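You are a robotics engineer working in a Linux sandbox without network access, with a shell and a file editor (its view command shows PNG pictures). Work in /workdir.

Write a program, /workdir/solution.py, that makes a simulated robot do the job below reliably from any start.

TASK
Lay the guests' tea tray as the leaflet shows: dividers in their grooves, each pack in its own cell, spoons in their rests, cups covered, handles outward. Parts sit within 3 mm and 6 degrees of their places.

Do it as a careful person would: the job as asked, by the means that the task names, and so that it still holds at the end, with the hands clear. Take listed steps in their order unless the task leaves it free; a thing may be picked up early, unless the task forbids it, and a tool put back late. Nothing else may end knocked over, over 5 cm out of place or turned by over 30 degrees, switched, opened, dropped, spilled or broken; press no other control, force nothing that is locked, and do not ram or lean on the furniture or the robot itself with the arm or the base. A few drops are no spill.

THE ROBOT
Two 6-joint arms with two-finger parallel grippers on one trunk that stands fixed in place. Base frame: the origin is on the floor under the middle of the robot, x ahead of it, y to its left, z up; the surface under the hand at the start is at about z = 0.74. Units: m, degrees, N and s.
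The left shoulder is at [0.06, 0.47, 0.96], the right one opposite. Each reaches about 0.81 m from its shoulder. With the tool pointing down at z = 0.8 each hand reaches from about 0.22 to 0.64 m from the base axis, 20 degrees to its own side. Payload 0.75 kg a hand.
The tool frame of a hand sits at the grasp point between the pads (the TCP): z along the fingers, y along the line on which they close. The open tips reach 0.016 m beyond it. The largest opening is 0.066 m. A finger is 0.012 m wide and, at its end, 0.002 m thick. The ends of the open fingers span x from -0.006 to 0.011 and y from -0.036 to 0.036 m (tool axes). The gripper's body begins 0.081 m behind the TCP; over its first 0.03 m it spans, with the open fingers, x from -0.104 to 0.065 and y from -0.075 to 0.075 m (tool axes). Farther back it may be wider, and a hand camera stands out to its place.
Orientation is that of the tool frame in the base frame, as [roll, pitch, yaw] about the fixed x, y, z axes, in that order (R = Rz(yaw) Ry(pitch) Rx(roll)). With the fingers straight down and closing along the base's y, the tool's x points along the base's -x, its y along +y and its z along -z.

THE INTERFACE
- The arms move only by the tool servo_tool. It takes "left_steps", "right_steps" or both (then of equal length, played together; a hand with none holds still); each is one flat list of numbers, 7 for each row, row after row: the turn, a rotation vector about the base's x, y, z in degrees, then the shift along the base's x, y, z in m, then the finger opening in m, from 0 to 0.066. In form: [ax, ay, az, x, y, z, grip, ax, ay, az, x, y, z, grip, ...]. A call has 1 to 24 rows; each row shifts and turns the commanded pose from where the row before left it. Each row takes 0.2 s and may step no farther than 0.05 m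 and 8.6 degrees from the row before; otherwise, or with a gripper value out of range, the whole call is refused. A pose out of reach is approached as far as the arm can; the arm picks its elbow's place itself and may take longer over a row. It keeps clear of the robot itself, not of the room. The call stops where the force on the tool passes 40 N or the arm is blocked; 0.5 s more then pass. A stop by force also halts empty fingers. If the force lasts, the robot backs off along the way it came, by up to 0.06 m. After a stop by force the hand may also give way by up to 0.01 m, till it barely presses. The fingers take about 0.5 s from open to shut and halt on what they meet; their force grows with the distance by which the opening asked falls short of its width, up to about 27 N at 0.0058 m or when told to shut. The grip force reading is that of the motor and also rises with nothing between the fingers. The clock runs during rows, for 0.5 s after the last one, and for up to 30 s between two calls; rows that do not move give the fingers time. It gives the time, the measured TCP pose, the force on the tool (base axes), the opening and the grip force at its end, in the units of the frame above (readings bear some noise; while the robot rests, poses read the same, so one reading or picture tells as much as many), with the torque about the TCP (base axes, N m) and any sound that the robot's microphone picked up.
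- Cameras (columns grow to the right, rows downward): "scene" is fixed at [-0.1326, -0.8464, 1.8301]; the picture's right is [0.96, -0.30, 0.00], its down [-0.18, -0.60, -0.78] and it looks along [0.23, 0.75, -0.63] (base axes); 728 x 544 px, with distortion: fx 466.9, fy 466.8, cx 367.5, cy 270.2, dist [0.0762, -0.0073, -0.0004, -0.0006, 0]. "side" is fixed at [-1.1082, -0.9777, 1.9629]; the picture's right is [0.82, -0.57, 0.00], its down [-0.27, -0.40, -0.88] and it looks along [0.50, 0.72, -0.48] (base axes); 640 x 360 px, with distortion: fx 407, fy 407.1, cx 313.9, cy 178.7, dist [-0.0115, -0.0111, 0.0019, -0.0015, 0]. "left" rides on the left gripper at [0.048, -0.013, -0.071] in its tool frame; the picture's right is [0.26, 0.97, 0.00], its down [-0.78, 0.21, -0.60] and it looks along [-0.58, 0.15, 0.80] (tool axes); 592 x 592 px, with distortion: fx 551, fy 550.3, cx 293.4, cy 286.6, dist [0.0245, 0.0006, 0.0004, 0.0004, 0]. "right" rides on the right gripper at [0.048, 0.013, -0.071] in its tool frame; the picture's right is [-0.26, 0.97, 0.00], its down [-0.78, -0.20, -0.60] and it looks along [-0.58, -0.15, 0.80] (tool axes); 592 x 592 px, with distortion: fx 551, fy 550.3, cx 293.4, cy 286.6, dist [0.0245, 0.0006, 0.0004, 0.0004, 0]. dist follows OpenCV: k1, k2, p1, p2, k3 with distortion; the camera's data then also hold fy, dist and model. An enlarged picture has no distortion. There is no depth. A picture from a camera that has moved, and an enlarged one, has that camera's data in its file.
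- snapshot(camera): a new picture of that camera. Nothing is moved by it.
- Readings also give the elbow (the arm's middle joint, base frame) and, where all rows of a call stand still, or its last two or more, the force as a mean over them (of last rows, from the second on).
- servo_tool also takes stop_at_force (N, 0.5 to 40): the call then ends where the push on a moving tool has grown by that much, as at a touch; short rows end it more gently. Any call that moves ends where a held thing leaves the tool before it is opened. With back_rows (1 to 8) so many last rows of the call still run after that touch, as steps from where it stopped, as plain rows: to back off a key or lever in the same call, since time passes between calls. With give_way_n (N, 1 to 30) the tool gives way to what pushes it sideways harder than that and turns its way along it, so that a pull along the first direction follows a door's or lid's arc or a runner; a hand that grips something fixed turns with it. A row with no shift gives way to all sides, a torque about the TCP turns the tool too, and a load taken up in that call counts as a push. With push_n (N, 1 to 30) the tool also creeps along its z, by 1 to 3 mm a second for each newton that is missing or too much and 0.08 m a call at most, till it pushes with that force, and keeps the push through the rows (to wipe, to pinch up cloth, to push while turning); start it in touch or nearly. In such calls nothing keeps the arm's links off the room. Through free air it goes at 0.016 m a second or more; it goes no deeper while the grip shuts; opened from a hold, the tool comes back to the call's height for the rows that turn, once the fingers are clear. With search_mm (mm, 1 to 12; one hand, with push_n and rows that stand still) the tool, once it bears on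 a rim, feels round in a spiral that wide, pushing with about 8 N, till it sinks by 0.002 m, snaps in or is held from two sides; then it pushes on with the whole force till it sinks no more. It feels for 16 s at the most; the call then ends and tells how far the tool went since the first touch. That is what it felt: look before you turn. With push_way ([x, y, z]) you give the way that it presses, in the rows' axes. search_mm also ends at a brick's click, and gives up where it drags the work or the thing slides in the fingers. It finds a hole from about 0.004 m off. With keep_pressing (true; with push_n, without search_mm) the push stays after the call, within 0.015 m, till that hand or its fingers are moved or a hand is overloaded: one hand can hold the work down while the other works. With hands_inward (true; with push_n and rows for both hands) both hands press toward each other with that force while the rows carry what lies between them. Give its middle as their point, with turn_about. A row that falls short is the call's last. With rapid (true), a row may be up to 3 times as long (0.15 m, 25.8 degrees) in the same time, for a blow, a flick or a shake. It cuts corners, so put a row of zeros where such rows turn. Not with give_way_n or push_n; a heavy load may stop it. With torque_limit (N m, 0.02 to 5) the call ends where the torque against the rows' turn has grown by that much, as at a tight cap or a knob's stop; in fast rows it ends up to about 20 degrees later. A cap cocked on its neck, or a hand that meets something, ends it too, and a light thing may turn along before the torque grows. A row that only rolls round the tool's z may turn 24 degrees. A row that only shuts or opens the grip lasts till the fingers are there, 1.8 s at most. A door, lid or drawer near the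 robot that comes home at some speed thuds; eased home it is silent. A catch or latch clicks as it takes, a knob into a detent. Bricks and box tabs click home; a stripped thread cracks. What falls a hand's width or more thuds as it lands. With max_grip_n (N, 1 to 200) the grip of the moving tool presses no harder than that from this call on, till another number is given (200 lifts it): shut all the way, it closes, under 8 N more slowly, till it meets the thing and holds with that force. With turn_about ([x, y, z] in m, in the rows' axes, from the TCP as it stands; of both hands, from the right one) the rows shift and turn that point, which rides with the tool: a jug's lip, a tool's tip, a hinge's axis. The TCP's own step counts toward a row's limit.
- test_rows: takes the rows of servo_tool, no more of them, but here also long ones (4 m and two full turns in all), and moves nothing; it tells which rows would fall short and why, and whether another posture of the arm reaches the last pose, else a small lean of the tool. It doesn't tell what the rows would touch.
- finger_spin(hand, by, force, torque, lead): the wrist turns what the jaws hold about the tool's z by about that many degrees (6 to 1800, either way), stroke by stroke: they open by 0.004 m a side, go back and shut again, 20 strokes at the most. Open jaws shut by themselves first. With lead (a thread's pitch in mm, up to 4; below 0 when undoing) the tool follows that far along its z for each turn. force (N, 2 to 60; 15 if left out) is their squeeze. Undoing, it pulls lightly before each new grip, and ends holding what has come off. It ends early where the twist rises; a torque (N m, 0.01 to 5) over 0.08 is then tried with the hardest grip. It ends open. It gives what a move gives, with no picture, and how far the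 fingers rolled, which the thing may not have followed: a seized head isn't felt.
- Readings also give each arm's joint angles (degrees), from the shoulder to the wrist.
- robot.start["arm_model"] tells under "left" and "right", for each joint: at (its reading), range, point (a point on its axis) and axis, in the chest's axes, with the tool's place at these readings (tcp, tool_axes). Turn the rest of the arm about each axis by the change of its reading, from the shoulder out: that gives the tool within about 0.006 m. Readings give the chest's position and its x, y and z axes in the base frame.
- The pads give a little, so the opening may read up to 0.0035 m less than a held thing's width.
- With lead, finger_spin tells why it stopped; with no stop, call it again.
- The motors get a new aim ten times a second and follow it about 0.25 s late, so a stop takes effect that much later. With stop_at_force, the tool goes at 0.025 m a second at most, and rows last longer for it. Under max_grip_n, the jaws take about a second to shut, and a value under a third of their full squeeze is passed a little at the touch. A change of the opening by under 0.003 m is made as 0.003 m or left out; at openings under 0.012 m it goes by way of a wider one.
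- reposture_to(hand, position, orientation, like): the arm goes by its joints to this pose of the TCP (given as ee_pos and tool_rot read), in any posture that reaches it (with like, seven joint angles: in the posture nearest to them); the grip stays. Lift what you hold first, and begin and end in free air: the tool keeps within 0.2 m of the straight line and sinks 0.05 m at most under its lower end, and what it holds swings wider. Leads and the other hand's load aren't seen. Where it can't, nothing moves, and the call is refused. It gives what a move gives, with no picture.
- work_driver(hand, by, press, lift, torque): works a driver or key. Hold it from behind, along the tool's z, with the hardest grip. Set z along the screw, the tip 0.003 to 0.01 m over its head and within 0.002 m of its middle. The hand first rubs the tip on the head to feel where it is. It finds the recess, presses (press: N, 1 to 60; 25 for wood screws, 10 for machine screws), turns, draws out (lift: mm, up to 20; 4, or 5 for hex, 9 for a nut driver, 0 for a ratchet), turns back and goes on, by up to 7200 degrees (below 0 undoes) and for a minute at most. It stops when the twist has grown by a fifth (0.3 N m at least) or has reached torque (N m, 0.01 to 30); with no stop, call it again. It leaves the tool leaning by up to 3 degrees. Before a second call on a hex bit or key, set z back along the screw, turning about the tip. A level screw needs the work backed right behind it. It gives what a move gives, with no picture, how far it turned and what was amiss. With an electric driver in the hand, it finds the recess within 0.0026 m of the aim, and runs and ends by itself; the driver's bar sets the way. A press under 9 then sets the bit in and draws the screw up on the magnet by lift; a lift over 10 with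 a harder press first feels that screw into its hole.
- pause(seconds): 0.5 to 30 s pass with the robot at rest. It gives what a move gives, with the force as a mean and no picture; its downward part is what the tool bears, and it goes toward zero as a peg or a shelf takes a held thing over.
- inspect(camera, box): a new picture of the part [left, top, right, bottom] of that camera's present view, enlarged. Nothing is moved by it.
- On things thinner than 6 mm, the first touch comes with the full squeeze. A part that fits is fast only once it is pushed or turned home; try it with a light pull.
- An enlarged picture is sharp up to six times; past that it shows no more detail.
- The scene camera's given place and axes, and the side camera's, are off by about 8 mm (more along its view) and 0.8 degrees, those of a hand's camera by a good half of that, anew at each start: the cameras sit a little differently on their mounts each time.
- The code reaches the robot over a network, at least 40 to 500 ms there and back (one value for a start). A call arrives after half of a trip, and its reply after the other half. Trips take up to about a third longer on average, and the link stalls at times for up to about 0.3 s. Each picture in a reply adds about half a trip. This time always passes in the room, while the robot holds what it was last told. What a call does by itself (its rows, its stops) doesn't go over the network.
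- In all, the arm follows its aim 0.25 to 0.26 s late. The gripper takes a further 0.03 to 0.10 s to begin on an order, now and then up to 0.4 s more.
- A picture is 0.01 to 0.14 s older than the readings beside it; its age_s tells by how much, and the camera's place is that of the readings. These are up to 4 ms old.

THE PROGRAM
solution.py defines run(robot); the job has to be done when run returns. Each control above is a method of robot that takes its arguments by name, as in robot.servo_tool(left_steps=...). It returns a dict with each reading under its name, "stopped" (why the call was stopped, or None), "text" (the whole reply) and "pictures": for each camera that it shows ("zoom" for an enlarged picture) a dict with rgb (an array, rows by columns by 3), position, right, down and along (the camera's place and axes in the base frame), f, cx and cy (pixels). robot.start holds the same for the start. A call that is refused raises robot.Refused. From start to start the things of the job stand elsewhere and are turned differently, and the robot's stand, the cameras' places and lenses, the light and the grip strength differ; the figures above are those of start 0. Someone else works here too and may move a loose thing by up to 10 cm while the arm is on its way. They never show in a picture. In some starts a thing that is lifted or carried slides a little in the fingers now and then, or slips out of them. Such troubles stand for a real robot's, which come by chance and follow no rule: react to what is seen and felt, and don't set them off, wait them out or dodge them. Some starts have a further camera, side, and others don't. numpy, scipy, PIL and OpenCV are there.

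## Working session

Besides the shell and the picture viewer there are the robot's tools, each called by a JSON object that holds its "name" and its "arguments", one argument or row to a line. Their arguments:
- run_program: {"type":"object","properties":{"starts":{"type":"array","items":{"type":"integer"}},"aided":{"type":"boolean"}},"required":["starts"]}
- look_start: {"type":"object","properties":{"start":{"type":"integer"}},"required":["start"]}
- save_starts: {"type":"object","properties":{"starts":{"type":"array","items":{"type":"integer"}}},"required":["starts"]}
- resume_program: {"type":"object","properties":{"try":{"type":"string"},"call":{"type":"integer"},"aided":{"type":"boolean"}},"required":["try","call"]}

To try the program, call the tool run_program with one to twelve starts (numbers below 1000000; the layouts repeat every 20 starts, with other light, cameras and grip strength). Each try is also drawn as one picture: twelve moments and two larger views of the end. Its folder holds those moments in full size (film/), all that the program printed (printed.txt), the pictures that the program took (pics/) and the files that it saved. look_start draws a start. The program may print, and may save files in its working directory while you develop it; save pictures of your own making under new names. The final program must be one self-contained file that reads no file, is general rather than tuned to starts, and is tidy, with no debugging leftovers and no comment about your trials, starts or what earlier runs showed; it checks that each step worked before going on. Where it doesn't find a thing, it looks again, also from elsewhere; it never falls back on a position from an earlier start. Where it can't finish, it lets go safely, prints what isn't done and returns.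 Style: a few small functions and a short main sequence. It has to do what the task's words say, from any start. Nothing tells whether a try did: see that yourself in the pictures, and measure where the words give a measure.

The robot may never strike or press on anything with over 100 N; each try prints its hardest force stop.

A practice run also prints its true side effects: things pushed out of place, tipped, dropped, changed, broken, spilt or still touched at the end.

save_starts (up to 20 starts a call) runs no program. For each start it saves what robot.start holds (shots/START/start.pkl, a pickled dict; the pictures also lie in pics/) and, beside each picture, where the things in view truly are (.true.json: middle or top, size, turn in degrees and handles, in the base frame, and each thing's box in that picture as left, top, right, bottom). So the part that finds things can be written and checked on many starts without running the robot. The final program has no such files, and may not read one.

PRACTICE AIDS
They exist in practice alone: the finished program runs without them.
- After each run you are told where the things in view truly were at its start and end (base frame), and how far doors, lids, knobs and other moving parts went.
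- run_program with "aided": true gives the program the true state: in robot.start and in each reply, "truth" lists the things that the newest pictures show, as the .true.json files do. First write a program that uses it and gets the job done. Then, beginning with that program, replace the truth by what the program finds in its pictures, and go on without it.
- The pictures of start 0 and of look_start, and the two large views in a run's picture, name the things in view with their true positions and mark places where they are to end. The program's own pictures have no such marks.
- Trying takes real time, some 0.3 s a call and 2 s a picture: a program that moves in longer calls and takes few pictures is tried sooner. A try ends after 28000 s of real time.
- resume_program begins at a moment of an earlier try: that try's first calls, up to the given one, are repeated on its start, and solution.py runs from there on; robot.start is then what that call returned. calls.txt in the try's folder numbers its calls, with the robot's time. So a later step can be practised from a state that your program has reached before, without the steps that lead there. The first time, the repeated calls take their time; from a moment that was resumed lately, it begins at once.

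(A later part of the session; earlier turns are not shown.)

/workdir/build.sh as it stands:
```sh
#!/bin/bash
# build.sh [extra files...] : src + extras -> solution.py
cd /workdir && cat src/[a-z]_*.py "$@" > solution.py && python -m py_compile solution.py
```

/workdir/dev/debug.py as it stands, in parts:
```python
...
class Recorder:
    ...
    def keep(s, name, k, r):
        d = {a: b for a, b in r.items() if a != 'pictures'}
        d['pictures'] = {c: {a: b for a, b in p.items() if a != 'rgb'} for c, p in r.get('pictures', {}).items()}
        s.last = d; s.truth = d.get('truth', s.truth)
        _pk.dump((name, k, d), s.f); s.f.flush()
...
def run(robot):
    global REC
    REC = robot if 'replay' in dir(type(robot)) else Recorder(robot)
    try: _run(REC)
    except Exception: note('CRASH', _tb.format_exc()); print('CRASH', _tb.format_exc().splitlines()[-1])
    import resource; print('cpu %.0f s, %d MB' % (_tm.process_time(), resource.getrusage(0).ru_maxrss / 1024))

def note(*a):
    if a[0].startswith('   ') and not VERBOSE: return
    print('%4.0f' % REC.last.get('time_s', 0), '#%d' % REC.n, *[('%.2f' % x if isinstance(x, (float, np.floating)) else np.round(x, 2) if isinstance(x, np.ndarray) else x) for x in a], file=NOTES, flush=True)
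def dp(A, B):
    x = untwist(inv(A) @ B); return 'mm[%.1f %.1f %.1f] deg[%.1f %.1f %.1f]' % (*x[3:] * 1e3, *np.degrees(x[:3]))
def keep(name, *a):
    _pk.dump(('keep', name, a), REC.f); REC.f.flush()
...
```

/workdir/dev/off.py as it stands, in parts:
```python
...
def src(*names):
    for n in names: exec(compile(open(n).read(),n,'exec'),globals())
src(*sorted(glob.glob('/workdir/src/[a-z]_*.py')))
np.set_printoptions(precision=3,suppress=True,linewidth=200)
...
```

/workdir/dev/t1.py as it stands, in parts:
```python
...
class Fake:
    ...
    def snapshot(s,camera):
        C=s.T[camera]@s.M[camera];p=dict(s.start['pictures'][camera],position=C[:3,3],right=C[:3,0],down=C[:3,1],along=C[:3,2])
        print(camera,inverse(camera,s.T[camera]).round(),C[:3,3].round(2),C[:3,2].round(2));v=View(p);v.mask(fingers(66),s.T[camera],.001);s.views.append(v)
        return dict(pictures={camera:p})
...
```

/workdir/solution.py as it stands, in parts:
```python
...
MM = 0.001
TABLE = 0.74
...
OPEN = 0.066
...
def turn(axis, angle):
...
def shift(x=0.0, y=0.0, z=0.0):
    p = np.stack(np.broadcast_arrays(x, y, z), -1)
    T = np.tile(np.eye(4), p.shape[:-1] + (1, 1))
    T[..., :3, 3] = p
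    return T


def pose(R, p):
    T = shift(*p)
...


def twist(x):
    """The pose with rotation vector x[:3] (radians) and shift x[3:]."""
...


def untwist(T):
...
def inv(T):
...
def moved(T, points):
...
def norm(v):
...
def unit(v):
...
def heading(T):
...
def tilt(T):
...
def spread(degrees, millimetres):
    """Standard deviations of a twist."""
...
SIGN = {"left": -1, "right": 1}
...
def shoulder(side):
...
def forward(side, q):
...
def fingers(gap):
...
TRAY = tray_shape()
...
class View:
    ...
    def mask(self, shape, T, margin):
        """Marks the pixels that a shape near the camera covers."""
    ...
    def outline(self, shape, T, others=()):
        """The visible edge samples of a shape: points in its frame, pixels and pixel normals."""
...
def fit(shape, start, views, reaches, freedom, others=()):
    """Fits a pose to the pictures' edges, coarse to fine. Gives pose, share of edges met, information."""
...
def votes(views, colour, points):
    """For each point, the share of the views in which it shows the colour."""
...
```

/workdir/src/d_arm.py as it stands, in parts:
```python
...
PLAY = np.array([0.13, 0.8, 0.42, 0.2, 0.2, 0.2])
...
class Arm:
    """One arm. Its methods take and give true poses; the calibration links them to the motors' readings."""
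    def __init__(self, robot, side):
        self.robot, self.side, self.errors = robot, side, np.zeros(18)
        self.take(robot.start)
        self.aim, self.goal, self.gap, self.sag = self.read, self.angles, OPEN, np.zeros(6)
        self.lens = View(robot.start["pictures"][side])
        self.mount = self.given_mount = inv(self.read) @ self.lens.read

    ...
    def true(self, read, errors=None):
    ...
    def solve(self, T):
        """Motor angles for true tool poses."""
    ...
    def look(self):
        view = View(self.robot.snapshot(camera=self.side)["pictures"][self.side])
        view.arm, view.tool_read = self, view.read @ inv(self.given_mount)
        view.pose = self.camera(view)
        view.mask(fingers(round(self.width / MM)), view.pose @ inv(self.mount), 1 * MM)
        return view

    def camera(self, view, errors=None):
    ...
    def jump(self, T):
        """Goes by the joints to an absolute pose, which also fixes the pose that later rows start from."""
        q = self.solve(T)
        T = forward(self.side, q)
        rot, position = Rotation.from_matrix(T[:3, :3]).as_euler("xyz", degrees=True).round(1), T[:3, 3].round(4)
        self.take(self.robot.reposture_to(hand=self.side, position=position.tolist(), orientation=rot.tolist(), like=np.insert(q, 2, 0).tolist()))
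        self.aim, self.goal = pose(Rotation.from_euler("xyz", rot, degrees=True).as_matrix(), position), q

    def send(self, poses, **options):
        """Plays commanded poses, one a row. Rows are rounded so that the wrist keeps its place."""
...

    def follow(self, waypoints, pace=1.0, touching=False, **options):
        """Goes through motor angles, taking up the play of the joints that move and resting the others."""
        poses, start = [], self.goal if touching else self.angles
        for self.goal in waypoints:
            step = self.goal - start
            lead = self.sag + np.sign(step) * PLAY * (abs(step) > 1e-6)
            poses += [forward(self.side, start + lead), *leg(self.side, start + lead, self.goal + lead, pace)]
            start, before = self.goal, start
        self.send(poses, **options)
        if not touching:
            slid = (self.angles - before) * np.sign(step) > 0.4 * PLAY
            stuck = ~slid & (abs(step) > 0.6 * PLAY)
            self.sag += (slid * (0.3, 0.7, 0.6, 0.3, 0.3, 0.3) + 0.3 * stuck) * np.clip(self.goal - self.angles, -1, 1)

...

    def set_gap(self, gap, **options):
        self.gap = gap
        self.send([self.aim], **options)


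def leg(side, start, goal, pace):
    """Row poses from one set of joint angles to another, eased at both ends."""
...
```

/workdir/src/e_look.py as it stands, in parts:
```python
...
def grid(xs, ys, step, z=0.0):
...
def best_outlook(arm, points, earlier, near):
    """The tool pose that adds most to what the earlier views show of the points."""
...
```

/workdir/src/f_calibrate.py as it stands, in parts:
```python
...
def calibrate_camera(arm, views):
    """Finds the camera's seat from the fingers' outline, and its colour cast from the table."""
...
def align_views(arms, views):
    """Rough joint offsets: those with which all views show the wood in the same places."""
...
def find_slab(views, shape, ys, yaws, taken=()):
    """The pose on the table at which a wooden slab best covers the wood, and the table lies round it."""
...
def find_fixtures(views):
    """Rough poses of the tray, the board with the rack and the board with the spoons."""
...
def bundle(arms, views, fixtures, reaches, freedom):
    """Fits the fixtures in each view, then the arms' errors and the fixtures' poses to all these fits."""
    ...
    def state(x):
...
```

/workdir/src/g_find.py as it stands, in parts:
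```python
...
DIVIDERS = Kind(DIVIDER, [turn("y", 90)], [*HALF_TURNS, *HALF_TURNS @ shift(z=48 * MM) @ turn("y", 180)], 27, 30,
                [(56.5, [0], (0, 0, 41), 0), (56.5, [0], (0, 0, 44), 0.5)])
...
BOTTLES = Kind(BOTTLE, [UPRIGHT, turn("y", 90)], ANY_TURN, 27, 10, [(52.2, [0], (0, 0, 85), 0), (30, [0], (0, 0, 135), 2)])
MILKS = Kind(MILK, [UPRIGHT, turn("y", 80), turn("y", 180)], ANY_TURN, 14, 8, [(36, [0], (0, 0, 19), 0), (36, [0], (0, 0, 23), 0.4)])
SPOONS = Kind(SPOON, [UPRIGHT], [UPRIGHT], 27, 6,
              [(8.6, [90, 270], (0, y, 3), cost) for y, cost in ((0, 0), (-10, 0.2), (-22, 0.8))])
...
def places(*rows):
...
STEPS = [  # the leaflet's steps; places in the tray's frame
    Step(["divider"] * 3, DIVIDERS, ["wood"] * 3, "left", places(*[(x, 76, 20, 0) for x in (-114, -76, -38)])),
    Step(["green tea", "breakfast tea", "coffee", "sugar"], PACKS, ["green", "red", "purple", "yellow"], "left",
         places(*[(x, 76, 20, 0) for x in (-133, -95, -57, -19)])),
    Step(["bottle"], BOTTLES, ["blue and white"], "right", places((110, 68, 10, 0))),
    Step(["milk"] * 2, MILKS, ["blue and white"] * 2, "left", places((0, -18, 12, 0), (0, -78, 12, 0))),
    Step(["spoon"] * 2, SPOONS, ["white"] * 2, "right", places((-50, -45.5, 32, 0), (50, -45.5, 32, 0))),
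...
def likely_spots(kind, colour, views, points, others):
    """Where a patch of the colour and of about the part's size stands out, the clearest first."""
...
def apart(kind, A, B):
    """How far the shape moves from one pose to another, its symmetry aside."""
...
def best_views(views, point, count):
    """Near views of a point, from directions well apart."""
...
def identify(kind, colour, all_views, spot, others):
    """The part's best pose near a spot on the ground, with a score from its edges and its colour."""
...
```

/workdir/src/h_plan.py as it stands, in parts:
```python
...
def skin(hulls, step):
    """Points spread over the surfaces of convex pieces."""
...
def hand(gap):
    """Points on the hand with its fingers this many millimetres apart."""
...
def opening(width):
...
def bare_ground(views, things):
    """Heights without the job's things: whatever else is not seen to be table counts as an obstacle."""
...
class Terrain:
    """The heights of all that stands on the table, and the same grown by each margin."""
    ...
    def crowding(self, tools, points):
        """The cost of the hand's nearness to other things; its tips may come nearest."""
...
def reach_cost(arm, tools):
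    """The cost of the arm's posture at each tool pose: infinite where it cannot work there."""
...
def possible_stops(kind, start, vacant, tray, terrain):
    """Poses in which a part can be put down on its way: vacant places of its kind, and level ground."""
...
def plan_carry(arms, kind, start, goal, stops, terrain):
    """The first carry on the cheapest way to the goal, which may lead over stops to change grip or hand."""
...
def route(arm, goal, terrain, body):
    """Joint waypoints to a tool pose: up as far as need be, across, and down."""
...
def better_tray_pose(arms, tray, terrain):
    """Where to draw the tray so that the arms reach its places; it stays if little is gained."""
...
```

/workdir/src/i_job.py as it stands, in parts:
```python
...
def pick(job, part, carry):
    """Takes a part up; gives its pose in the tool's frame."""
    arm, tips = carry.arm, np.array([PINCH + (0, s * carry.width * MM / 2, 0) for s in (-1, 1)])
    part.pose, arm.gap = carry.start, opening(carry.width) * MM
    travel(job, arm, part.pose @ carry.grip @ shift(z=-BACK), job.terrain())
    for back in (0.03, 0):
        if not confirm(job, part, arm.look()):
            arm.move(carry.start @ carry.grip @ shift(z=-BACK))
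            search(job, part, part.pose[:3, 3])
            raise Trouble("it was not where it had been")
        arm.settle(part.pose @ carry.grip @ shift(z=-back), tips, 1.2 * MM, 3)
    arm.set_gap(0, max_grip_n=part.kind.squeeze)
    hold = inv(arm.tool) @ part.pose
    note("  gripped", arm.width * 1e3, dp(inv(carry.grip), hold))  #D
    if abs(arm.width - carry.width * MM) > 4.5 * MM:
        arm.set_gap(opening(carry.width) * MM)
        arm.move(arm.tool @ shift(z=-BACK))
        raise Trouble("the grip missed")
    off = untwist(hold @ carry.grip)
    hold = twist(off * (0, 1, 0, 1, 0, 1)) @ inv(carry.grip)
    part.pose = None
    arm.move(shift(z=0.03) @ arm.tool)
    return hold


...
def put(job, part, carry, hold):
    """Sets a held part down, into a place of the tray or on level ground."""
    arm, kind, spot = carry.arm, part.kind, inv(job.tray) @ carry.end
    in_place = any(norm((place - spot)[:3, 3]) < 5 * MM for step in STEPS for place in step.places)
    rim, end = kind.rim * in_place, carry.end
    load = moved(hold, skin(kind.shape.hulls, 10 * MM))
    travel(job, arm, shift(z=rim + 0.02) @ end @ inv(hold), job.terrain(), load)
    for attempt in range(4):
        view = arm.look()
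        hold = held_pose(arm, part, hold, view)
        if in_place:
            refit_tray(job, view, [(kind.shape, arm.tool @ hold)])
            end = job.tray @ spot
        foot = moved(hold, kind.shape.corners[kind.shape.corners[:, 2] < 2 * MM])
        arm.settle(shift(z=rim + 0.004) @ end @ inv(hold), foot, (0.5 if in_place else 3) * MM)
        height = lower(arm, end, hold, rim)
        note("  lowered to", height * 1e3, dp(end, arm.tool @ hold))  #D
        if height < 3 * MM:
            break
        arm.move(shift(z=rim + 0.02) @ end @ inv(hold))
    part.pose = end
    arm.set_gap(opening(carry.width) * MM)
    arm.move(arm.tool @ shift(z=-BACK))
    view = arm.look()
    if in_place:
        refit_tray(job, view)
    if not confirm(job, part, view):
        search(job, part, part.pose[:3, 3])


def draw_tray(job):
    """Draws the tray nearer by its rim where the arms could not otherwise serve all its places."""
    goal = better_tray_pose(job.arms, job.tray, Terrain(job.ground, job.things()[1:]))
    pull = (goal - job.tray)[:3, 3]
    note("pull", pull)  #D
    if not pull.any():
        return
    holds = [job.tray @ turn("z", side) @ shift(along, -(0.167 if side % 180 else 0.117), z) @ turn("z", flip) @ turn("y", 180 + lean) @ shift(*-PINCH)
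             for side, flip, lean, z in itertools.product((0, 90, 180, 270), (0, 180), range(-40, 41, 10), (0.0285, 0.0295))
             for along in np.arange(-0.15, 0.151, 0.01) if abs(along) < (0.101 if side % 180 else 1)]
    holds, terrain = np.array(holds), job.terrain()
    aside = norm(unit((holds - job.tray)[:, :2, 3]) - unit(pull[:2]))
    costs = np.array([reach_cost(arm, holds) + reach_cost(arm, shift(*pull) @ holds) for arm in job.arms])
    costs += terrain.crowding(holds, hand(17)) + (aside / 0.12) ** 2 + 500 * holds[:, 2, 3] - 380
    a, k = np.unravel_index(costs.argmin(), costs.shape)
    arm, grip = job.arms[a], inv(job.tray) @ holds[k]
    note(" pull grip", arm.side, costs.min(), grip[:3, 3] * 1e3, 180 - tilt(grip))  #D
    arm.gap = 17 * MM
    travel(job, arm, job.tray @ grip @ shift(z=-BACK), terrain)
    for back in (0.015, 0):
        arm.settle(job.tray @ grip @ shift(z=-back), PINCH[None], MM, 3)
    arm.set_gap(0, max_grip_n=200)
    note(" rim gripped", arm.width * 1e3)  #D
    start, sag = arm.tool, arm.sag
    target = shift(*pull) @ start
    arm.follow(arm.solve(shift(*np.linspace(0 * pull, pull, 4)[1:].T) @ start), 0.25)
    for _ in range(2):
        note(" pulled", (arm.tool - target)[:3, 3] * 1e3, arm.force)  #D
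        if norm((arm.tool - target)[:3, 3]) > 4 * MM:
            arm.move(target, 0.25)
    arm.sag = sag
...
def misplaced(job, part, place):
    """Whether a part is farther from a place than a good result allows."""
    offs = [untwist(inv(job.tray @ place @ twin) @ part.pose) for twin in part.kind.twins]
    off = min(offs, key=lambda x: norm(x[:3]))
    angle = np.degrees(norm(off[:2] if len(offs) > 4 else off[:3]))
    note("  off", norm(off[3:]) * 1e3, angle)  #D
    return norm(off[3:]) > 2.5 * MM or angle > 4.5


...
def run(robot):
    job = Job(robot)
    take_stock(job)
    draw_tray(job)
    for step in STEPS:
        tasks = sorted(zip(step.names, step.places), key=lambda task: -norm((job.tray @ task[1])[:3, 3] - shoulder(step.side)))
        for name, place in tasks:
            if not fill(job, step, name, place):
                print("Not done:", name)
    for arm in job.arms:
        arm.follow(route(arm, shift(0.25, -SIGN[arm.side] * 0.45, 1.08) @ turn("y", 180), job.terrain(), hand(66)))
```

```bash
cd /workdir && python - <<'EOF'
s=open('src/d_arm.py').read()
a=s.index('    def follow(self'); b=s.index('    def set_gap')
s=s[:a]+'''    def follow(self, waypoints, pace=1.0, touching=False):
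        """Goes through motor angles, taking up each joint's play. In free air it also learns the sag."""
        poses, start = [], self.angles
        for self.goal in waypoints:
            step = self.goal - start
            lead = self.sag + PLAY * np.sign(step) * (abs(step) > 0.05)
            poses += [forward(self.side, start + lead), *leg(self.side, start + lead, self.goal + lead, pace)]
            start, self.wrist = self.goal, (self.goal + lead)[3:]
        self.send(poses)
        if not touching:
            self.sag += (0.3, 0.8, 0.6, 0.2, 0.2, 0.2) * (abs(step) > PLAY) * np.clip(self.goal - self.angles, -1.5, 1.5)

    def move(self, T, pace=0.5, touching=False):
        self.follow([self.solve(T)], pace, touching)

    def steps_to(self, point, target):
        """The turns of waist, shoulder and elbow that take a point of the tool to a target, and the way each makes up."""
        here, *near = moved(self.true(forward(self.side, self.angles + 0.01 * np.eye(4, 6, -1))), point[None])[:, 0]
        J = 100 * (np.array(near) - here)
        steps = np.linalg.solve(J.T, target - here)
        return steps, steps * [norm(J[0]), norm(J[1]), norm(np.cross(J[2], unit(J[1])))]

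    def nudge(self, steps, touching=False):
        """Turns waist, shoulder and elbow a little. The wrist, which moves in jerks, keeps its aim."""
        steps = np.clip(steps, -1.5, 1.5)
        goal = self.angles[:3] + steps
        lead = self.sag[:3] + np.where(steps != 0, np.sign(steps) * PLAY[:3], (0, 0.6 * PLAY[1], 0))
        self.send([forward(self.side, np.r_[goal + lead, self.wrist])])
        if not touching:
            self.sag[:3] += 0.35 * (steps != 0) * np.clip(goal - self.angles[:3], -0.4, 0.4)

    def trim(self, point, target, tolerance, height=0.0, tries=10):
        """Lines a point of the tool up with a target, so that the shoulder alone would lower it there from a height."""
        for k in range(tries):
            steps, ways = self.steps_to(point, target)
            steps[1], ways[1] = steps[1] * (1 - height / ways[1]), (ways[1] - height) * tolerance / (1.4 * MM)
            if (abs(ways) < tolerance).all():
                break
            self.nudge(steps * (abs(ways) > 0.7 * tolerance))
        note("   trim", k, ways * 1e3, self.sag[:3])  #D

'''+s[b:]
s=s.replace('''        self.aim, self.goal, self.gap, self.sag = self.read, self.angles, OPEN, np.zeros(6)
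''','''        self.aim, self.wrist, self.gap, self.sag = self.read, self.angles[3:], OPEN, np.array([0, -1, -0.3, 0, 0, 0])
''').replace('''        self.aim, self.goal = pose(Rotation.from_euler("xyz", rot, degrees=True).as_matrix(), position), q
''','''        self.aim = pose(Rotation.from_euler("xyz", rot, degrees=True).as_matrix(), position)
''').replace('for self.goal in waypoints','for goal in waypoints').replace('self.goal','goal')
s=s.replace('''        view.mask(fingers(round(self.width / MM)), view.pose @ inv(self.mount), 1 * MM)
''','''        view.mask(fingers(round(self.width / MM)), view.pose @ inv(self.mount), 1 * MM)
        keep("view", self.side, view.pose, self.width, self.tool)  #D
''')
open('src/d_arm.py','w').write(s)
s=open('src/g_find.py').read()
s=s.replace('[(36, [0], (0, 0, 19), 0), (36, [0], (0, 0, 23), 0.4)]','[(34.5, [0], (0, 0, 19), 0), (34.5, [0], (0, 0, 23), 0.4)]').replace('(0, -18, 12, 0), (0, -78, 12, 0)','(0, -18, 10, 0), (0, -78, 10, 0)').replace('ANY_TURN, 14, 8,','ANY_TURN, 14, 10,')
open('src/g_find.py','w').write(s)
EOF
cat > src/i_world.py <<'EOF'


# ---------------------------------------------------------------- what is known of the table

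GOOD = 0.36
SEARCH_AREA = (0.24, 0.72), (-0.52, 0.66)


class Trouble(Exception):
    """A step did not work out and has to be tried afresh."""


class Part:
    """A part with its pose (None while it is held or lost) and the place in the tray that it has been given."""

    def __init__(self, name, kind, colour):
        self.name, self.kind, self.colour = name, kind, colour
        self.pose = self.place = None


class Job:
    """The arms, and where the tray, the boards and the parts are."""

    def __init__(self, robot):
        self.arms = [Arm(robot, side) for side in SIGN]
        self.parts = [Part(name, step.kind, colour) for step in STEPS for name, colour in zip(step.names, step.colours)]
        self.fixtures = self.ground = self.drawn_to = None

    @property
    def tray(self):
        return self.fixtures[0][1]

    def standing(self, but=None):
        return [(part.kind.shape, part.pose) for part in self.parts if part is not but and part.pose is not None]

    def terrain(self, but=None):
        return Terrain(self.ground, self.fixtures + self.standing(but))

    def around(self, point, but=None):
        """The things that may hide something at a point."""
        return [(shape, T, -0.4 * MM) for shape, T in self.fixtures + self.standing(but) if norm(T[:2, 3] - point[:2]) < shape.radius + 0.1]

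    def move_fixture(self, k, T):
        """Notes a new pose of the tray or a board, and of what stands on it."""
        shape, old = self.fixtures[k]
        T = shift(*T[:2, 3], TABLE) @ turn("z", heading(T))
        for part in self.parts:
            if part.pose is not None and (abs((inv(old) @ part.pose)[:2, 3]) < shape.corners[:, :2].max(0)).all():
                part.pose = T @ inv(old) @ part.pose
        self.fixtures[k] = shape, T


def home(arm):
    return shift(0.25, -SIGN[arm.side] * 0.45, 1.08) @ turn("y", 180)


def park(arm, terrain):
    if norm((arm.tool - home(arm))[:3, 3]) > 0.04:
        arm.follow(route(arm, home(arm), terrain, hand(66)))


def travel(job, arm, goal, load=()):
    """Takes the tool to a pose over everything, after the other hand has made room."""
    terrain = job.terrain()
    park(job.arms[arm is job.arms[0]], terrain)
    body = np.vstack([hand(round(arm.width / MM)), load]) if len(load) else hand(66)
    arm.follow(route(arm, goal, terrain, body), 0.7 if len(load) else 1)


def survey(job):
    """Looks over the whole table with both hands and calibrates them on what they see."""
    views = []
    for arm in job.arms:
        arm.jump(home(arm))
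    for arm, ys in zip(job.arms, ((-0.12, 0.64), (-0.5, 0.25))):
        arm.lens.mask(fingers(66), arm.lens.pose @ inv(arm.mount), 2 * MM)
        points, own = grid((0.27, 0.74), ys, 0.05, TABLE + 0.04).reshape(-1, 3), []
        for _ in range(9):
            arm.move(best_outlook(arm, points, own, 0.38), 1)
            own.append(arm.look())
        arm.move(home(arm), 1)
        calibrate_camera(arm, own)
        views += own
    align_views(job.arms, views)
    job.fixtures = find_fixtures(views)
    for reaches, freedom in STAGES:
        job.fixtures, misfits = bundle(job.arms, views, job.fixtures, reaches, freedom)
    note("calibrated", len(misfits), np.median(misfits), (misfits > 5).sum(), job.tray[:2, 3], heading(job.tray))  #D
    return views


def locate(job, part, views, area):
    """Finds a part in the views: in its stand, or else by its colour."""
    kind, known = part.kind, [(shape, T, 0) for shape, T in job.standing()]
    stands = {DIVIDERS: job.fixtures[1][1] @ shift(np.array([-75, 0, 75]) * MM, 0, 8 * MM),
              SPOONS: job.fixtures[2][1] @ shift(np.array([-90, -35]) * MM, -76 * MM, 20 * MM)}
    for T in stands.get(kind, ()):
        if all(norm(T[:3, 3] - other[:3, 3]) > 0.02 for _, other, _ in known):
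            T, score, _ = fit(kind.shape, T, best_views(views, T[:3, 3], 8), (6, 4, 2, 1, 1), spread(2, 3), job.around(T[:3, 3]))
            if score > 0.45:
                part.pose = T
                return
    for spot in likely_spots(kind, part.colour, views, grid(*area, 0.005, TABLE + 0.005), known)[:12]:
        score, T = identify(kind, part.colour, views, spot, known)
        if score > GOOD and all(shape.depth(moved(inv(other) @ T, kind.inside)).max() < 3 * MM for shape, other, _ in known):
            part.pose = T
            note(" located", part.name, score, T[:3, 3] * 1e3, tilt(T))  #D
            return


def locate_lost(job, views, area):
    for part in sorted(job.parts, key=lambda part: part.kind is MILKS):
        if part.pose is None:
            locate(job, part, views, area)


def look_over(job, area, count=4):
    """New views of an area, by the hand on whose side it lies."""
    arm, views = job.arms[int(np.mean(area[1]) < 0.04)], []
    arm.gap, points = OPEN, grid(*area, 0.03, TABLE + 0.03).reshape(-1, 3)
    for _ in range(count):
        travel(job, arm, best_outlook(arm, points, views, 0.28))
        views.append(arm.look())
    return views


def square(point, half=0.14):
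    return np.array([np.clip(point[k] + np.array([-half, half]), *SEARCH_AREA[k]) for k in (0, 1)])


def refind_fixture(job, k, views):
    """Fits the tray or a board to views of it, wherever near its last place it now stands."""
    (shape, old), others = job.fixtures[k], [(shape, T, 1.5 * MM) for shape, T in job.standing()]
    rough = find_slab(views, shape, old[1, 3] + np.array([-0.12, 0.12]), heading(old) + np.arange(-30, 31, 2), job.fixtures[:k] + job.fixtures[k + 1:])
    fits = [fit(shape, T, views, (12, 8, 5, 3, 2, 1, 1), spread((0.01, 0.01, 4), (10, 10, 0.05)), others) for T in (old, rough)]
    T, score, _ = max(fits, key=lambda f: f[1])
    note(" fixture", k, [round(f[1], 2) for f in fits], dp(old, T))  #D
    if score > 0.3:
        job.move_fixture(k, T)


def review(job, area):
    """Looks over an area anew and brings up to date whatever stands in it."""
    note("REVIEW", np.ravel(area))  #D
    views, (low, high) = look_over(job, area), np.transpose(area)
    for k, (shape, T) in enumerate(job.fixtures):
        if (abs(T[:2, 3] - (low + high) / 2) < (high - low) / 2 + 0.06).all():
            refind_fixture(job, k, views)
    for part in job.parts:
        if part.pose is not None and ((low < part.pose[:2, 3]) & (part.pose[:2, 3] < high)).all():
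            confirm(job, part, views)
    locate_lost(job, views, area)
    keep("job", state(job))  #D


def confirm(job, part, views):
    """Fits a part anew. If it should be in plain sight and is not there, it counts as lost."""
    shape, others = part.kind.shape, job.around(part.pose[:3, 3], part)
    reaches = (10, 6, 3, 2, 1.5) if len(views) == 1 else (5, 3, 2, 1, 1)
    T, score, _ = fit(shape, part.pose, views, reaches, spread(1, 2), others)
    samples = sum(len(view.outline(shape, T, others)[0]) for view in views)
    colour = votes(views, part.colour, moved(T, part.kind.inside)).mean() * (1 + 0.5 / len(views))
    note("  confirm", part.name, score, samples, colour, dp(part.pose, T))  #D
    if score > 0.3:
        part.pose = T
    elif samples > 30:
        part.pose = part.place = None
    return score > 0.3


def search(job, part, near):
    """Looks for a lost part: round a point first, then over each part of the table."""
    xs, ys = SEARCH_AREA
    areas = [(half, (y, y + 0.4)) for y in (0.26, -0.13, -0.52) for half in ((0.47, xs[1]), (xs[0], 0.5))]
    for area in [square(near), *sorted(areas, key=lambda area: norm(np.mean(area, 1) - near[:2]))]:
        if part.pose is None:
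            review(job, area)
    if part.pose is None:
        raise Trouble(f"the {part.name} was not found")


def take_stock(job):
    views = survey(job)
    locate_lost(job, views, SEARCH_AREA)
    job.ground = bare_ground(views, job.fixtures + job.standing())
    keep("job", state(job))  #D
    for step in STEPS:
        board = job.fixtures[1 + (step.side == "right")][1][:2, 3]
        for dx, dy in (0.06, -0.07), (0.06, 0.07), (-0.06, 0):
            if any(part.kind is step.kind and part.pose is None for part in job.parts):
                review(job, square(board + (dx, dy)))
EOF
cat > src/j_job.py <<'EOF'


# ---------------------------------------------------------------- handling

SEARCH_OFFSETS = np.array([(0, 0), (0, 0), (1, 1), (-1, -1), (1, -1), (-1, 1), (0, 0), (2, 0), (-2, 0), (0, 2), (0, -2)]) * 0.45 * MM


def holding(arm, carry):
    return arm.gap == 0 and abs(arm.width - carry.width * MM) < 4.5 * MM


def let_go(arm, width):
    arm.set_gap(opening(width) * MM)
    arm.move(arm.tool @ shift(z=-BACK))


def pick(job, part, carry):
    """Takes a part up; gives its pose in the tool's frame."""
    arm = carry.arm
    part.pose, arm.gap = carry.start, opening(carry.width) * MM
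    travel(job, arm, carry.start @ carry.grip @ shift(z=-BACK))
    for back in (0.03, 0):
        if not confirm(job, part, [arm.look()]) or apart(part.kind, carry.start, part.pose) > 6 * MM:
            arm.move(carry.start @ carry.grip @ shift(z=-BACK))
            raise Trouble("it is not where it was")
        tool = part.pose @ carry.grip @ shift(z=-back)
        arm.move(tool)
        arm.trim(PINCH, moved(tool, PINCH[None])[0], (2 if back else 1) * MM, tries=4)
    arm.set_gap(0, max_grip_n=part.kind.squeeze)
    off = untwist(inv(arm.tool) @ part.pose @ carry.grip)
    note("  gripped", arm.width * 1e3, dp(np.eye(4), twist(off)))  #D
    if not holding(arm, carry):
        let_go(arm, carry.width)
        raise Trouble("the grip missed")
    part.pose = None
    return twist(off * (0, 1, 0, 1, 0, 1)) @ inv(carry.grip)


def held_pose(arm, shape, hold, view):
    """Where a part sits in the fingers, between which it may have slid or turned."""
    tool, fits = view.pose @ inv(arm.mount), []
    slips = [shift(*PINCH) @ shift(z=dz * MM) @ turn("y", angle) @ shift(*-PINCH) for dz in (0, 6) for angle in (0, -8, 8, -18, 18)]
    for slip in slips:
        fits.append(fit(shape, tool @ slip @ hold, [view], (16, 10, 6, 3, 2, 2), spread(1, 1)))
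        if fits[0][1] > 0.45:
            break
    T, score, _ = max(fits, key=lambda f: f[1])
    note("  held", score, len(fits), dp(hold, inv(tool) @ T))  #D
    return inv(tool) @ T if score > 0.25 else hold


def refit_tray(job, view, held=()):
    """Fits the tray to a close view. It is trouble if the tray should show and does not."""
    others = [(shape, T, 1.5 * MM) for shape, T in [*job.standing(), *held]]
    T, score, _ = fit(TRAY, job.tray, [view], (8, 4, 2, 1, 1), spread((0.02, 0.02, 0.2), (1, 1, 0.1)), others)
    samples = len(view.outline(TRAY, T, others)[0])
    note("  tray", score, samples, dp(job.tray, T))  #D
    if score > 0.33:
        job.move_fixture(0, T)
    elif samples > 40 and score < 0.2:
        raise Trouble("the tray is not where it was")


def enter(arm, foot, mouth):
    """Tries gently to pass a point of the held part through a narrow mouth."""
    arm.trim(foot, mouth, 0.35 * MM, 2.3 * MM)
    for depth in (4 * MM, 6 * MM):
        steps, ways = arm.steps_to(foot, mouth)
        arm.nudge(np.array([0, steps[1] * (1 + depth / ways[1]), 0]), touching=True)
        note("   enter", (moved(arm.tool, foot[None])[0] - mouth) * 1e3, arm.force)  #D
        if moved(arm.tool, foot[None])[0, 2] < mouth[2] - 2.5 * MM:
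            return True
    return False


def lower(arm, end, hold):
    """Lowers a held part in short steps; gives the height at which it came to bear."""
    def height():
        return (arm.tool @ hold)[2, 3] - end[2, 3]

    for aim in np.linspace(height(), -0.003, int(height() / 0.007 + 2.4))[1:]:
        arm.move(shift(z=aim) @ end @ inv(hold), 0.3, touching=True)
        note("   lower", aim * 1e3, dp(end, arm.tool @ hold), arm.force)  #D
        if height() - max(aim, 0) > 3.5 * MM:
            break
    return height()


def put(job, part, arm, hold, end):
    """Carries a held part to a place of the tray, to its stand or to level ground, until it is seated there."""
    kind, spot = part.kind, inv(job.tray) @ end
    in_tray = any(norm((place - spot)[:3, 3]) < 5 * MM for step in STEPS for place in step.places)
    rim = kind.rim * in_tray
    travel(job, arm, shift(z=rim + 0.02) @ end @ inv(hold), moved(hold, skin(kind.shape.hulls, 10 * MM)))
    for k, offset in enumerate([None, *SEARCH_OFFSETS]):
        view = arm.look()
        hold = held_pose(arm, kind.shape, hold, view)
        if in_tray:
            refit_tray(job, view, [(kind.shape, arm.tool @ hold)])
            end = job.tray @ spot
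        if offset is None or np.degrees(norm(untwist(inv(end) @ arm.tool @ hold)[:3])) > 1.2:
            arm.move(shift(z=rim + 0.004) @ end @ inv(hold))
        if offset is None:
            continue
        if rim == 0 or enter(arm, hold[:3, 3], (shift(z=rim) @ end @ shift(*offset))[:3, 3]):
            rim = lower(arm, end, hold)
            note("  lowered to", rim * 1e3, "try", k, dp(end, arm.tool @ hold))  #D
            if rim < 2.5 * MM:
                part.pose = end
                return
        arm.trim(hold[:3, 3], (shift(z=rim) @ end)[:3, 3], MM, 3 * MM, 2)
    arm.move(shift(z=0.05) @ arm.tool)
    raise Trouble("it does not go in")


def carry_over(job, part, carry):
    """One carry. If the part cannot be put where it should go, it goes back to where it came from."""
    arm, hold = carry.arm, pick(job, part, carry)
    for end in carry.end, carry.start:
        try:
            arm.move(shift(z=0.03) @ arm.tool)
            put(job, part, arm, hold, end)
            break
        except (Trouble, Stopped) as trouble:
            note("TROUBLE in put", trouble, arm.width * 1e3)  #D
            if not holding(arm, carry):
                break
    let_go(arm, carry.width)
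    if part.pose is None or end is carry.start:
        raise Trouble("it was not put down where it should be")
    view = arm.look()
    refit_tray(job, view)
    if not confirm(job, part, [view]):
        raise Trouble("it does not stand where it was put")


def draw_tray(job):
    """Draws the tray nearer by its rim where the arms could not otherwise serve all its places."""
    terrain = job.terrain()
    loose = [(shape, T) for shape, T in job.standing() if (abs((inv(job.tray) @ T)[:2, 3]) > (0.17, 0.12)).any()]
    pull = (better_tray_pose(job.arms, job.tray, Terrain(job.ground, job.fixtures[1:] + loose)) - job.tray)[:3, 3]
    note("pull", pull * 1e3)  #D
    if not pull.any():
        return
    holds = np.array([job.tray @ turn("z", side) @ shift(along, -(0.167 if side % 180 else 0.117), z) @ turn("z", flip) @ turn("y", 180 + lean)
                      for side, flip, lean, z in itertools.product((0, 90, 180, 270), (0, 180), range(-40, 41, 10), (0.0285, 0.0295))
                      for along in np.arange(-0.15, 0.151, 0.01) if abs(along) < (0.101 if side % 180 else 1)]) @ shift(*-PINCH)
    aside = norm(unit((holds - job.tray)[:, :2, 3]) - unit(pull[:2]))
    costs = np.array([reach_cost(arm, holds) + reach_cost(arm, shift(*pull) @ holds) for arm in job.arms])
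    costs += terrain.crowding(holds, hand(17)) + (aside / 0.12) ** 2 + 500 * holds[:, 2, 3]
    a, k = np.unravel_index(costs.argmin(), costs.shape)
    if np.isinf(costs.min()):
        return
    arm, grip = job.arms[a], inv(job.tray) @ holds[k]
    note(" pull grip", arm.side, costs.min() - 380, grip[:3, 3] * 1e3, 180 - tilt(grip))  #D
    travel(job, arm, holds[k] @ shift(z=-BACK))
    refit_tray(job, arm.look())
    arm.gap = 17 * MM
    for back in (0.015, 0):
        arm.move(job.tray @ grip @ shift(z=-back))
        arm.trim(PINCH, moved(job.tray @ grip @ shift(z=-back), PINCH[None])[0], MM, tries=4)
    arm.set_gap(0, max_grip_n=200)
    note(" rim gripped", arm.width * 1e3)  #D
    start, sag = arm.tool, arm.sag.copy()
    arm.follow(arm.solve(shift(*np.linspace(0 * pull, pull, 4)[1:].T) @ start), 0.25)
    for _ in range(3):
        note(" pulled", ((arm.tool - start)[:3, 3] - pull) * 1e3, arm.force)  #D
        if norm((arm.tool - start)[:3, 3] - pull) > 4 * MM:
            arm.move(shift(*pull) @ start, 0.25)
    arm.sag = sag
    arm.move(arm.tool, 0.3, touching=True)
    job.move_fixture(0, shift(*(arm.tool - start)[:2, 3]) @ job.tray)
    let_go(arm, 6)
    review(job, square(job.tray[:2, 3], 0.16))


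# ---------------------------------------------------------------- the job

def misplaced(job, part, place):
    """Whether a part is farther from a place than a good result allows."""
    offs = [untwist(inv(job.tray @ place @ twin) @ part.pose) for twin in part.kind.twins]
    off = min(offs, key=lambda x: norm(x[:3]))
    angle = np.degrees(norm(off[:2] if len(offs) > 4 else off[:3]))
    note("  off", part.name, off[3:] * 1e3, angle)  #D
    return norm(off[3:]) > 2.5 * MM or angle > 4.5


def next_carry(job, step, parts, place):
    """The cheapest way to begin bringing one of these parts to a place."""
    vacant = [job.tray @ T for T in step.places if not any(part.place is T for part in job.parts)]
    plans = [(plan_carry(job.arms, step.kind, part.pose, job.tray @ place, [], job.terrain(part)), part) for part in parts]
    if min(carry.cost for carry, _ in plans) > CARRY_COST + 2.5:
        plans = []
        for part in parts:
            terrain = job.terrain(part)
            stops = possible_stops(step.kind, part.pose, vacant, job.tray, terrain)
            plans.append((plan_carry(job.arms, step.kind, part.pose, job.tray @ place, stops, terrain), part))
    return min(plans, key=lambda plan: plan[0].cost)


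def fill(job, step, name, place):
    """Brings a part of that name to a place of the tray, by as many carries and fresh tries as it takes."""
    last_seen = job.fixtures[1 + (step.side == "right")][1]
    for _ in range(8):
        free = [part for part in job.parts if part.name == name and part.place is None]
        try:
            for part in free:
                search(job, part, last_seen[:2, 3])
            if job.drawn_to is None or norm((job.drawn_to - job.tray)[:2, 3]) > 0.015:
                draw_tray(job)
                job.drawn_to = job.tray
            carry, part = next_carry(job, step, free, place)
            note("CARRY", name, carry.arm.side, carry.cost, "final" if carry.final else "stop", carry.start[:2, 3], carry.end[:2, 3], "lean", 180 - tilt(np.array([carry.start, carry.end]) @ carry.grip), carry.width)  #D
            keep("job", state(job))  #D
            if np.isinf(carry.cost):
                return
            carry_over(job, part, carry)
            if carry.final and not misplaced(job, part, place):
                part.place = place
                return
        except (Trouble, Stopped) as trouble:
            note("TROUBLE", name, trouble)  #D
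            busy = max(job.arms, key=lambda arm: norm((arm.tool - home(arm))[:3, 3]))
            last_seen = busy.tool
            review(job, square(last_seen[:2, 3]))
            if isinstance(trouble, Trouble) and "put" in str(trouble) or "tray" in str(trouble):
                review(job, square(job.tray[:2, 3], 0.16))


def check(job):
    """Looks the tray over, and frees the places whose parts do not sit as they should."""
    review(job, square(job.tray[:2, 3], 0.16))
    for part in job.parts:
        if part.place is not None and misplaced(job, part, part.place):
            part.place = None


def open_places(job):
    """What is still to do, in the leaflet's order; within a step the farthest place comes first."""
    tasks = [(k, -norm((job.tray @ place)[:3, 3] - shoulder(step.side)), step, name, place) for k, step in enumerate(STEPS)
             for name, place in zip(step.names, step.places) if not any(part.place is place for part in job.parts)]
    return [task[2:] for task in sorted(tasks, key=lambda task: task[:2])]


def run(robot):
    job = Job(robot)
    take_stock(job)
    for _ in range(1):
        for task in open_places(job):
            fill(job, *task)
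        check(job)
    for arm in job.arms:
        park(arm, job.terrain())
    for _, name, _ in open_places(job):
        print("Not done:", name)
EOF
rm src/i_job.py
python - <<'EOF'
s=open('/workdir/dev/debug.py').read()
s=s.replace("    import resource;","""    try: REC.snapshot(camera='scene')
    except Exception: pass
    import resource;""")
s=s.replace("def note(*a):","""def state(job):
    return dict(fixtures=[T for _, T in job.fixtures], parts=[(p.name, p.pose, p.place) for p in job.parts], arms=[(a.errors, a.mount, getattr(a, 'cast', None), a.angles) for a in job.arms], ground=None if getattr(job, 'kept', 0) else (setattr(job, 'kept', job.ground is not None) or job.ground))
def note(*a):""").replace("'%4.0f' % REC.last.get('time_s', 0)","'%4.0f' % REC.time").replace("s.last = d;","s.last = d; s.time = d.get('time_s', s.__dict__.get('time', 0));")
open('/workdir/dev/debug.py','w').write(s)
s=open('/workdir/dev/off.py').read()
s=s.replace("src(*sorted(","note=keep=lambda *a:None\ndp=lambda A,B:'mm%s deg%s'%((untwist(inv(A)@B)[3:]*1e3).round(1),np.degrees(untwist(inv(A)@B)[:3]).round(1))\nsrc(*sorted(")
open('/workdir/dev/off.py','w').write(s)
EOF
./build.sh dev/debug.py; python -m pyflakes solution.py 2>/dev/null | head; python -c "import ast;ast.parse(open('solution.py').read())"
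```

```text
(no output)
```

{"name": "run_program", "arguments": {
  "starts": [17,6,2,8],
  "aided": true
}}

```text
start 17: the program ran to its end; ended at 1134 s after 874 calls; force stops 0; side effects: none; picture: runs/022_start17/film.png
truly, at the start (base frame, m): tea tray middle [0.454, 0.024, 0.765], turned -89.0 degrees; divider middle [0.471, 0.438, 0.772], turned -90.0 degrees; divider middle [0.471, 0.363, 0.772], turned -90.0 degrees; divider middle [0.471, 0.288, 0.772], turned -90.0 degrees; green tea pack middle [0.576, 0.331, 0.781], turned -90.0 degrees; breakfast tea pack middle [0.576, 0.459, 0.781], turned -90.0 degrees; coffee pack middle [0.576, 0.267, 0.781], turned -90.0 degrees; sugar pack middle [0.576, 0.395, 0.781], turned -90.0 degrees; tea cup middle [0.583, -0.298, 0.781], turned 31.0 degrees; cup cover middle [0.469, -0.382, 0.762], turned -93.0 degrees; milk portion middle [0.368, 0.432, 0.762], turned 98.0 degrees; coffee spoon middle [0.389, -0.217, 0.761], turned -93.0 degrees; tea cup middle [0.564, -0.43, 0.781], turned -145.0 degrees; cup cover middle [0.325, -0.341, 0.762], turned -72.0 degrees; milk portion middle [0.344, 0.355, 0.762], turned 149.0 degrees; coffee spoon middle [0.385, -0.272, 0.761], turned -93.0 degrees
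truly, at the end (base frame, m): tea tray middle [0.418, 0.005, 0.765], turned -89.0 degrees; divider middle [0.493, 0.119, 0.784], turned -89.0 degrees; divider middle [0.494, 0.081, 0.784], turned -89.0 degrees; divider middle [0.494, 0.043, 0.784], turned -89.0 degrees; green tea pack middle [0.493, 0.137, 0.793], turned -89.0 degrees; breakfast tea pack middle [0.494, 0.099, 0.793], turned -89.0 degrees; coffee pack middle [0.494, 0.062, 0.793], turned -89.0 degrees; sugar pack middle [0.493, 0.025, 0.793], turned -89.0 degrees; tea cup middle [0.377, 0.123, 0.783], turned 90.0 degrees; cup cover middle [0.377, 0.112, 0.824], turned -125.0 degrees; milk portion middle [0.4, 0.003, 0.764], turned 35.0 degrees; coffee spoon middle [0.369, 0.053, 0.773], turned -89.0 degrees; tea cup middle [0.381, -0.115, 0.783], turned -88.0 degrees; cup cover middle [0.382, -0.103, 0.824], turned -56.0 degrees; milk portion middle [0.34, 0.003, 0.764], turned 59.0 degrees; coffee spoon middle [0.375, -0.045, 0.773], turned -89.0 degrees
Not done: spoon
cpu 49 s, 232 MB

start 6: the program ran to its end; ended at 742 s after 641 calls; force stops 0; side effects: tea spoon is still touched; picture: runs/022_start6/film.png
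truly, at the start (base frame, m): tea tray middle [0.378, 0.139, 0.765], turned -90.0 degrees; divider middle [0.423, 0.532, 0.772], turned -93.0 degrees; divider middle [0.418, 0.458, 0.772], turned -93.0 degrees; divider middle [0.414, 0.383, 0.772], turned -93.0 degrees; green tea pack middle [0.551, 0.417, 0.781], turned -9.0 degrees; breakfast tea pack middle [0.529, 0.547, 0.781], turned -93.0 degrees; coffee pack middle [0.574, 0.34, 0.779], turned 108.0 degrees; sugar pack middle [0.525, 0.483, 0.781], turned -93.0 degrees; tea cup middle [0.565, -0.121, 0.781], turned -99.0 degrees; cup cover middle [0.43, -0.287, 0.762], turned 82.0 degrees; coffee spoon middle [0.345, -0.098, 0.761], turned -97.0 degrees; tea cup middle [0.527, -0.261, 0.781], turned 4.0 degrees; cup cover middle [0.317, -0.305, 0.762], turned 40.0 degrees; milk portion middle [0.295, 0.407, 0.762], turned -5.0 degrees; coffee spoon middle [0.339, -0.153, 0.761], turned -97.0 degrees; sealed water bottle middle [0.443, -0.161, 0.819], turned -97.0 degrees
truly, at the end (base frame, m): tea tray middle [0.377, 0.139, 0.765], turned -90.0 degrees; divider middle [0.453, 0.215, 0.784], turned 90.0 degrees; divider middle [0.453, 0.253, 0.784], turned -90.0 degrees; divider middle [0.453, 0.177, 0.784], turned -90.0 degrees; green tea pack middle [0.453, 0.273, 0.793], turned -90.0 degrees; breakfast tea pack middle [0.453, 0.235, 0.793], turned 90.0 degrees; coffee pack middle [0.453, 0.197, 0.793], turned 90.0 degrees; sugar pack middle [0.453, 0.159, 0.793], turned -90.0 degrees; tea cup middle [0.565, -0.121, 0.781], turned -99.0 degrees; cup cover middle [0.43, -0.287, 0.762], turned 82.0 degrees; coffee spoon middle [0.355, -0.111, 0.804], turned -97.0 degrees; tea cup middle [0.527,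 -0.261, 0.781], turned 4.0 degrees; cup cover middle [0.316, -0.305, 0.762], turned 40.0 degrees; milk portion middle [0.299, 0.14, 0.764], turned -125.0 degrees; coffee spoon middle [0.339, -0.153, 0.761], turned -97.0 degrees; sealed water bottle middle [0.446, 0.03, 0.821], turned -82.0 degrees
CRASH Refused: row 1 steps farther than a row can; nothing moved
cpu 36 s, 232 MB

start 2: the program ran to its end; ended at 6092 s after 2565 calls; force stops 0; side effects: none; picture: runs/022_start2/film.png
truly, at the start (base frame, m): tea tray middle [0.47, 0.125, 0.765], turned -97.0 degrees; divider middle [0.459, 0.53, 0.772], turned -90.0 degrees; divider middle [0.459, 0.455, 0.772], turned -90.0 degrees; divider middle [0.459, 0.38, 0.772], turned -90.0 degrees; green tea pack middle [0.564, 0.423, 0.781], turned -90.0 degrees; breakfast tea pack middle [0.564, 0.551, 0.781], turned -90.0 degrees; coffee pack middle [0.594, 0.367, 0.781], turned -59.0 degrees; sugar pack middle [0.564, 0.487, 0.781], turned -90.0 degrees; tea cup middle [0.569, -0.124, 0.781], turned -90.0 degrees; cup cover middle [0.508, -0.265, 0.762], turned -94.0 degrees; milk portion middle [0.318, 0.393, 0.762], turned -128.0 degrees; coffee spoon middle [0.384, -0.105, 0.761], turned -90.0 degrees; tea cup middle [0.615, -0.307, 0.781], turned 163.0 degrees; cup cover middle [0.328, -0.274, 0.762], turned -76.0 degrees; milk portion middle [0.338, 0.605, 0.756], turned 178.0 degrees; coffee spoon middle [0.384, -0.16, 0.761], turned -90.0 degrees
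truly, at the end (base frame, m): tea tray middle [0.441, 0.123, 0.765], turned -96.0 degrees; divider middle [0.524, 0.19, 0.784], turned 84.0 degrees; divider middle [0.528, 0.228, 0.784], turned -96.0 degrees; divider middle [0.521, 0.152, 0.784], turned -96.0 degrees; green tea pack middle [0.531, 0.246, 0.793], turned -96.0 degrees; breakfast tea pack middle [0.526, 0.209, 0.793], turned 84.0 degrees; coffee pack middle [0.522, 0.171, 0.793], turned -96.0 degrees; sugar pack middle [0.518, 0.134, 0.793], turned 84.0 degrees; tea cup middle [0.136, 0.69, 0.024], turned 142.0 degrees; cup cover middle [0.4, 0.25, 0.787], turned -48.0 degrees; milk portion middle [0.422, 0.124, 0.764], turned 152.0 degrees; coffee spoon middle [0.404, 0.177, 0.773], turned -96.0 degrees; tea cup middle [0.615, -0.307, 0.781], turned 163.0 degrees; cup cover middle [0.415, 0.234, 0.767], turned -23.0 degrees; milk portion middle [0.364, 0.131, 0.764], turned 170.0 degrees; coffee spoon middle [0.389, 0.079, 0.773], turned -97.0 degrees
Not done: cup
Not done: cup
Not done: cover
Not done: cover
cpu 2218 s, 256 MB

start 8: the program ran to its end; ended at 931 s after 657 calls; force stops 0; side effects: none; picture: runs/022_start8/film.png
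truly, at the start (base frame, m): tea tray middle [0.513, 0.022, 0.765], turned -90.0 degrees; divider middle [0.458, 0.435, 0.772], turned -92.0 degrees; divider middle [0.456, 0.36, 0.772], turned -92.0 degrees; divider middle [0.454, 0.285, 0.772], turned -92.0 degrees; green tea pack middle [0.602, 0.31, 0.781], turned -146.0 degrees; breakfast tea pack middle [0.577, 0.46, 0.781], turned 3.0 degrees; coffee pack middle [0.582, 0.237, 0.781], turned 3.0 degrees; sugar pack middle [0.581, 0.39, 0.781], turned -100.0 degrees; tea cup middle [0.554, -0.23, 0.781], turned -94.0 degrees; cup cover middle [0.422, -0.418, 0.761], turned 95.0 degrees; milk portion middle [0.394, 0.374, 0.762], turned 86.0 degrees; coffee spoon middle [0.371, -0.199, 0.761], turned -94.0 degrees; tea cup middle [0.558, -0.411, 0.781], turned -159.0 degrees; cup cover middle [0.317, -0.413, 0.761], turned 117.0 degrees; milk portion middle [0.523, 0.386, 0.762], turned 176.0 degrees; coffee spoon middle [0.368, -0.254, 0.761], turned -94.0 degrees
truly, at the end (base frame, m): tea tray middle [0.399, 0.024, 0.765], turned -88.0 degrees; divider middle [0.471, 0.141, 0.784], turned -88.0 degrees; divider middle [0.473, 0.102, 0.784], turned -88.0 degrees; divider middle [0.473, 0.064, 0.784], turned -88.0 degrees; green tea pack middle [0.471, 0.16, 0.793], turned 92.0 degrees; breakfast tea pack middle [0.473, 0.121, 0.793], turned -88.0 degrees; coffee pack middle [0.474, 0.083, 0.793], turned -88.0 degrees; sugar pack middle [0.475, 0.045, 0.793], turned -88.0 degrees; tea cup middle [0.364, -0.096, 0.783], turned -87.0 degrees; cup cover middle [0.356, 0.13, 0.824], turned -46.0 degrees; milk portion middle [0.322, 0.02, 0.764], turned -17.0 degrees; coffee spoon middle [0.351, 0.071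, 0.773], turned -88.0 degrees; tea cup middle [0.355, 0.141, 0.783], turned 92.0 degrees; cup cover middle [0.317, -0.413, 0.761], turned 117.0 degrees; milk portion middle [0.381, 0.022, 0.764], turned 105.0 degrees; coffee spoon middle [0.365, -0.158, 0.746], turned 85.0 degrees
Not done: spoon
Not done: cover
cpu 85 s, 244 MB
```

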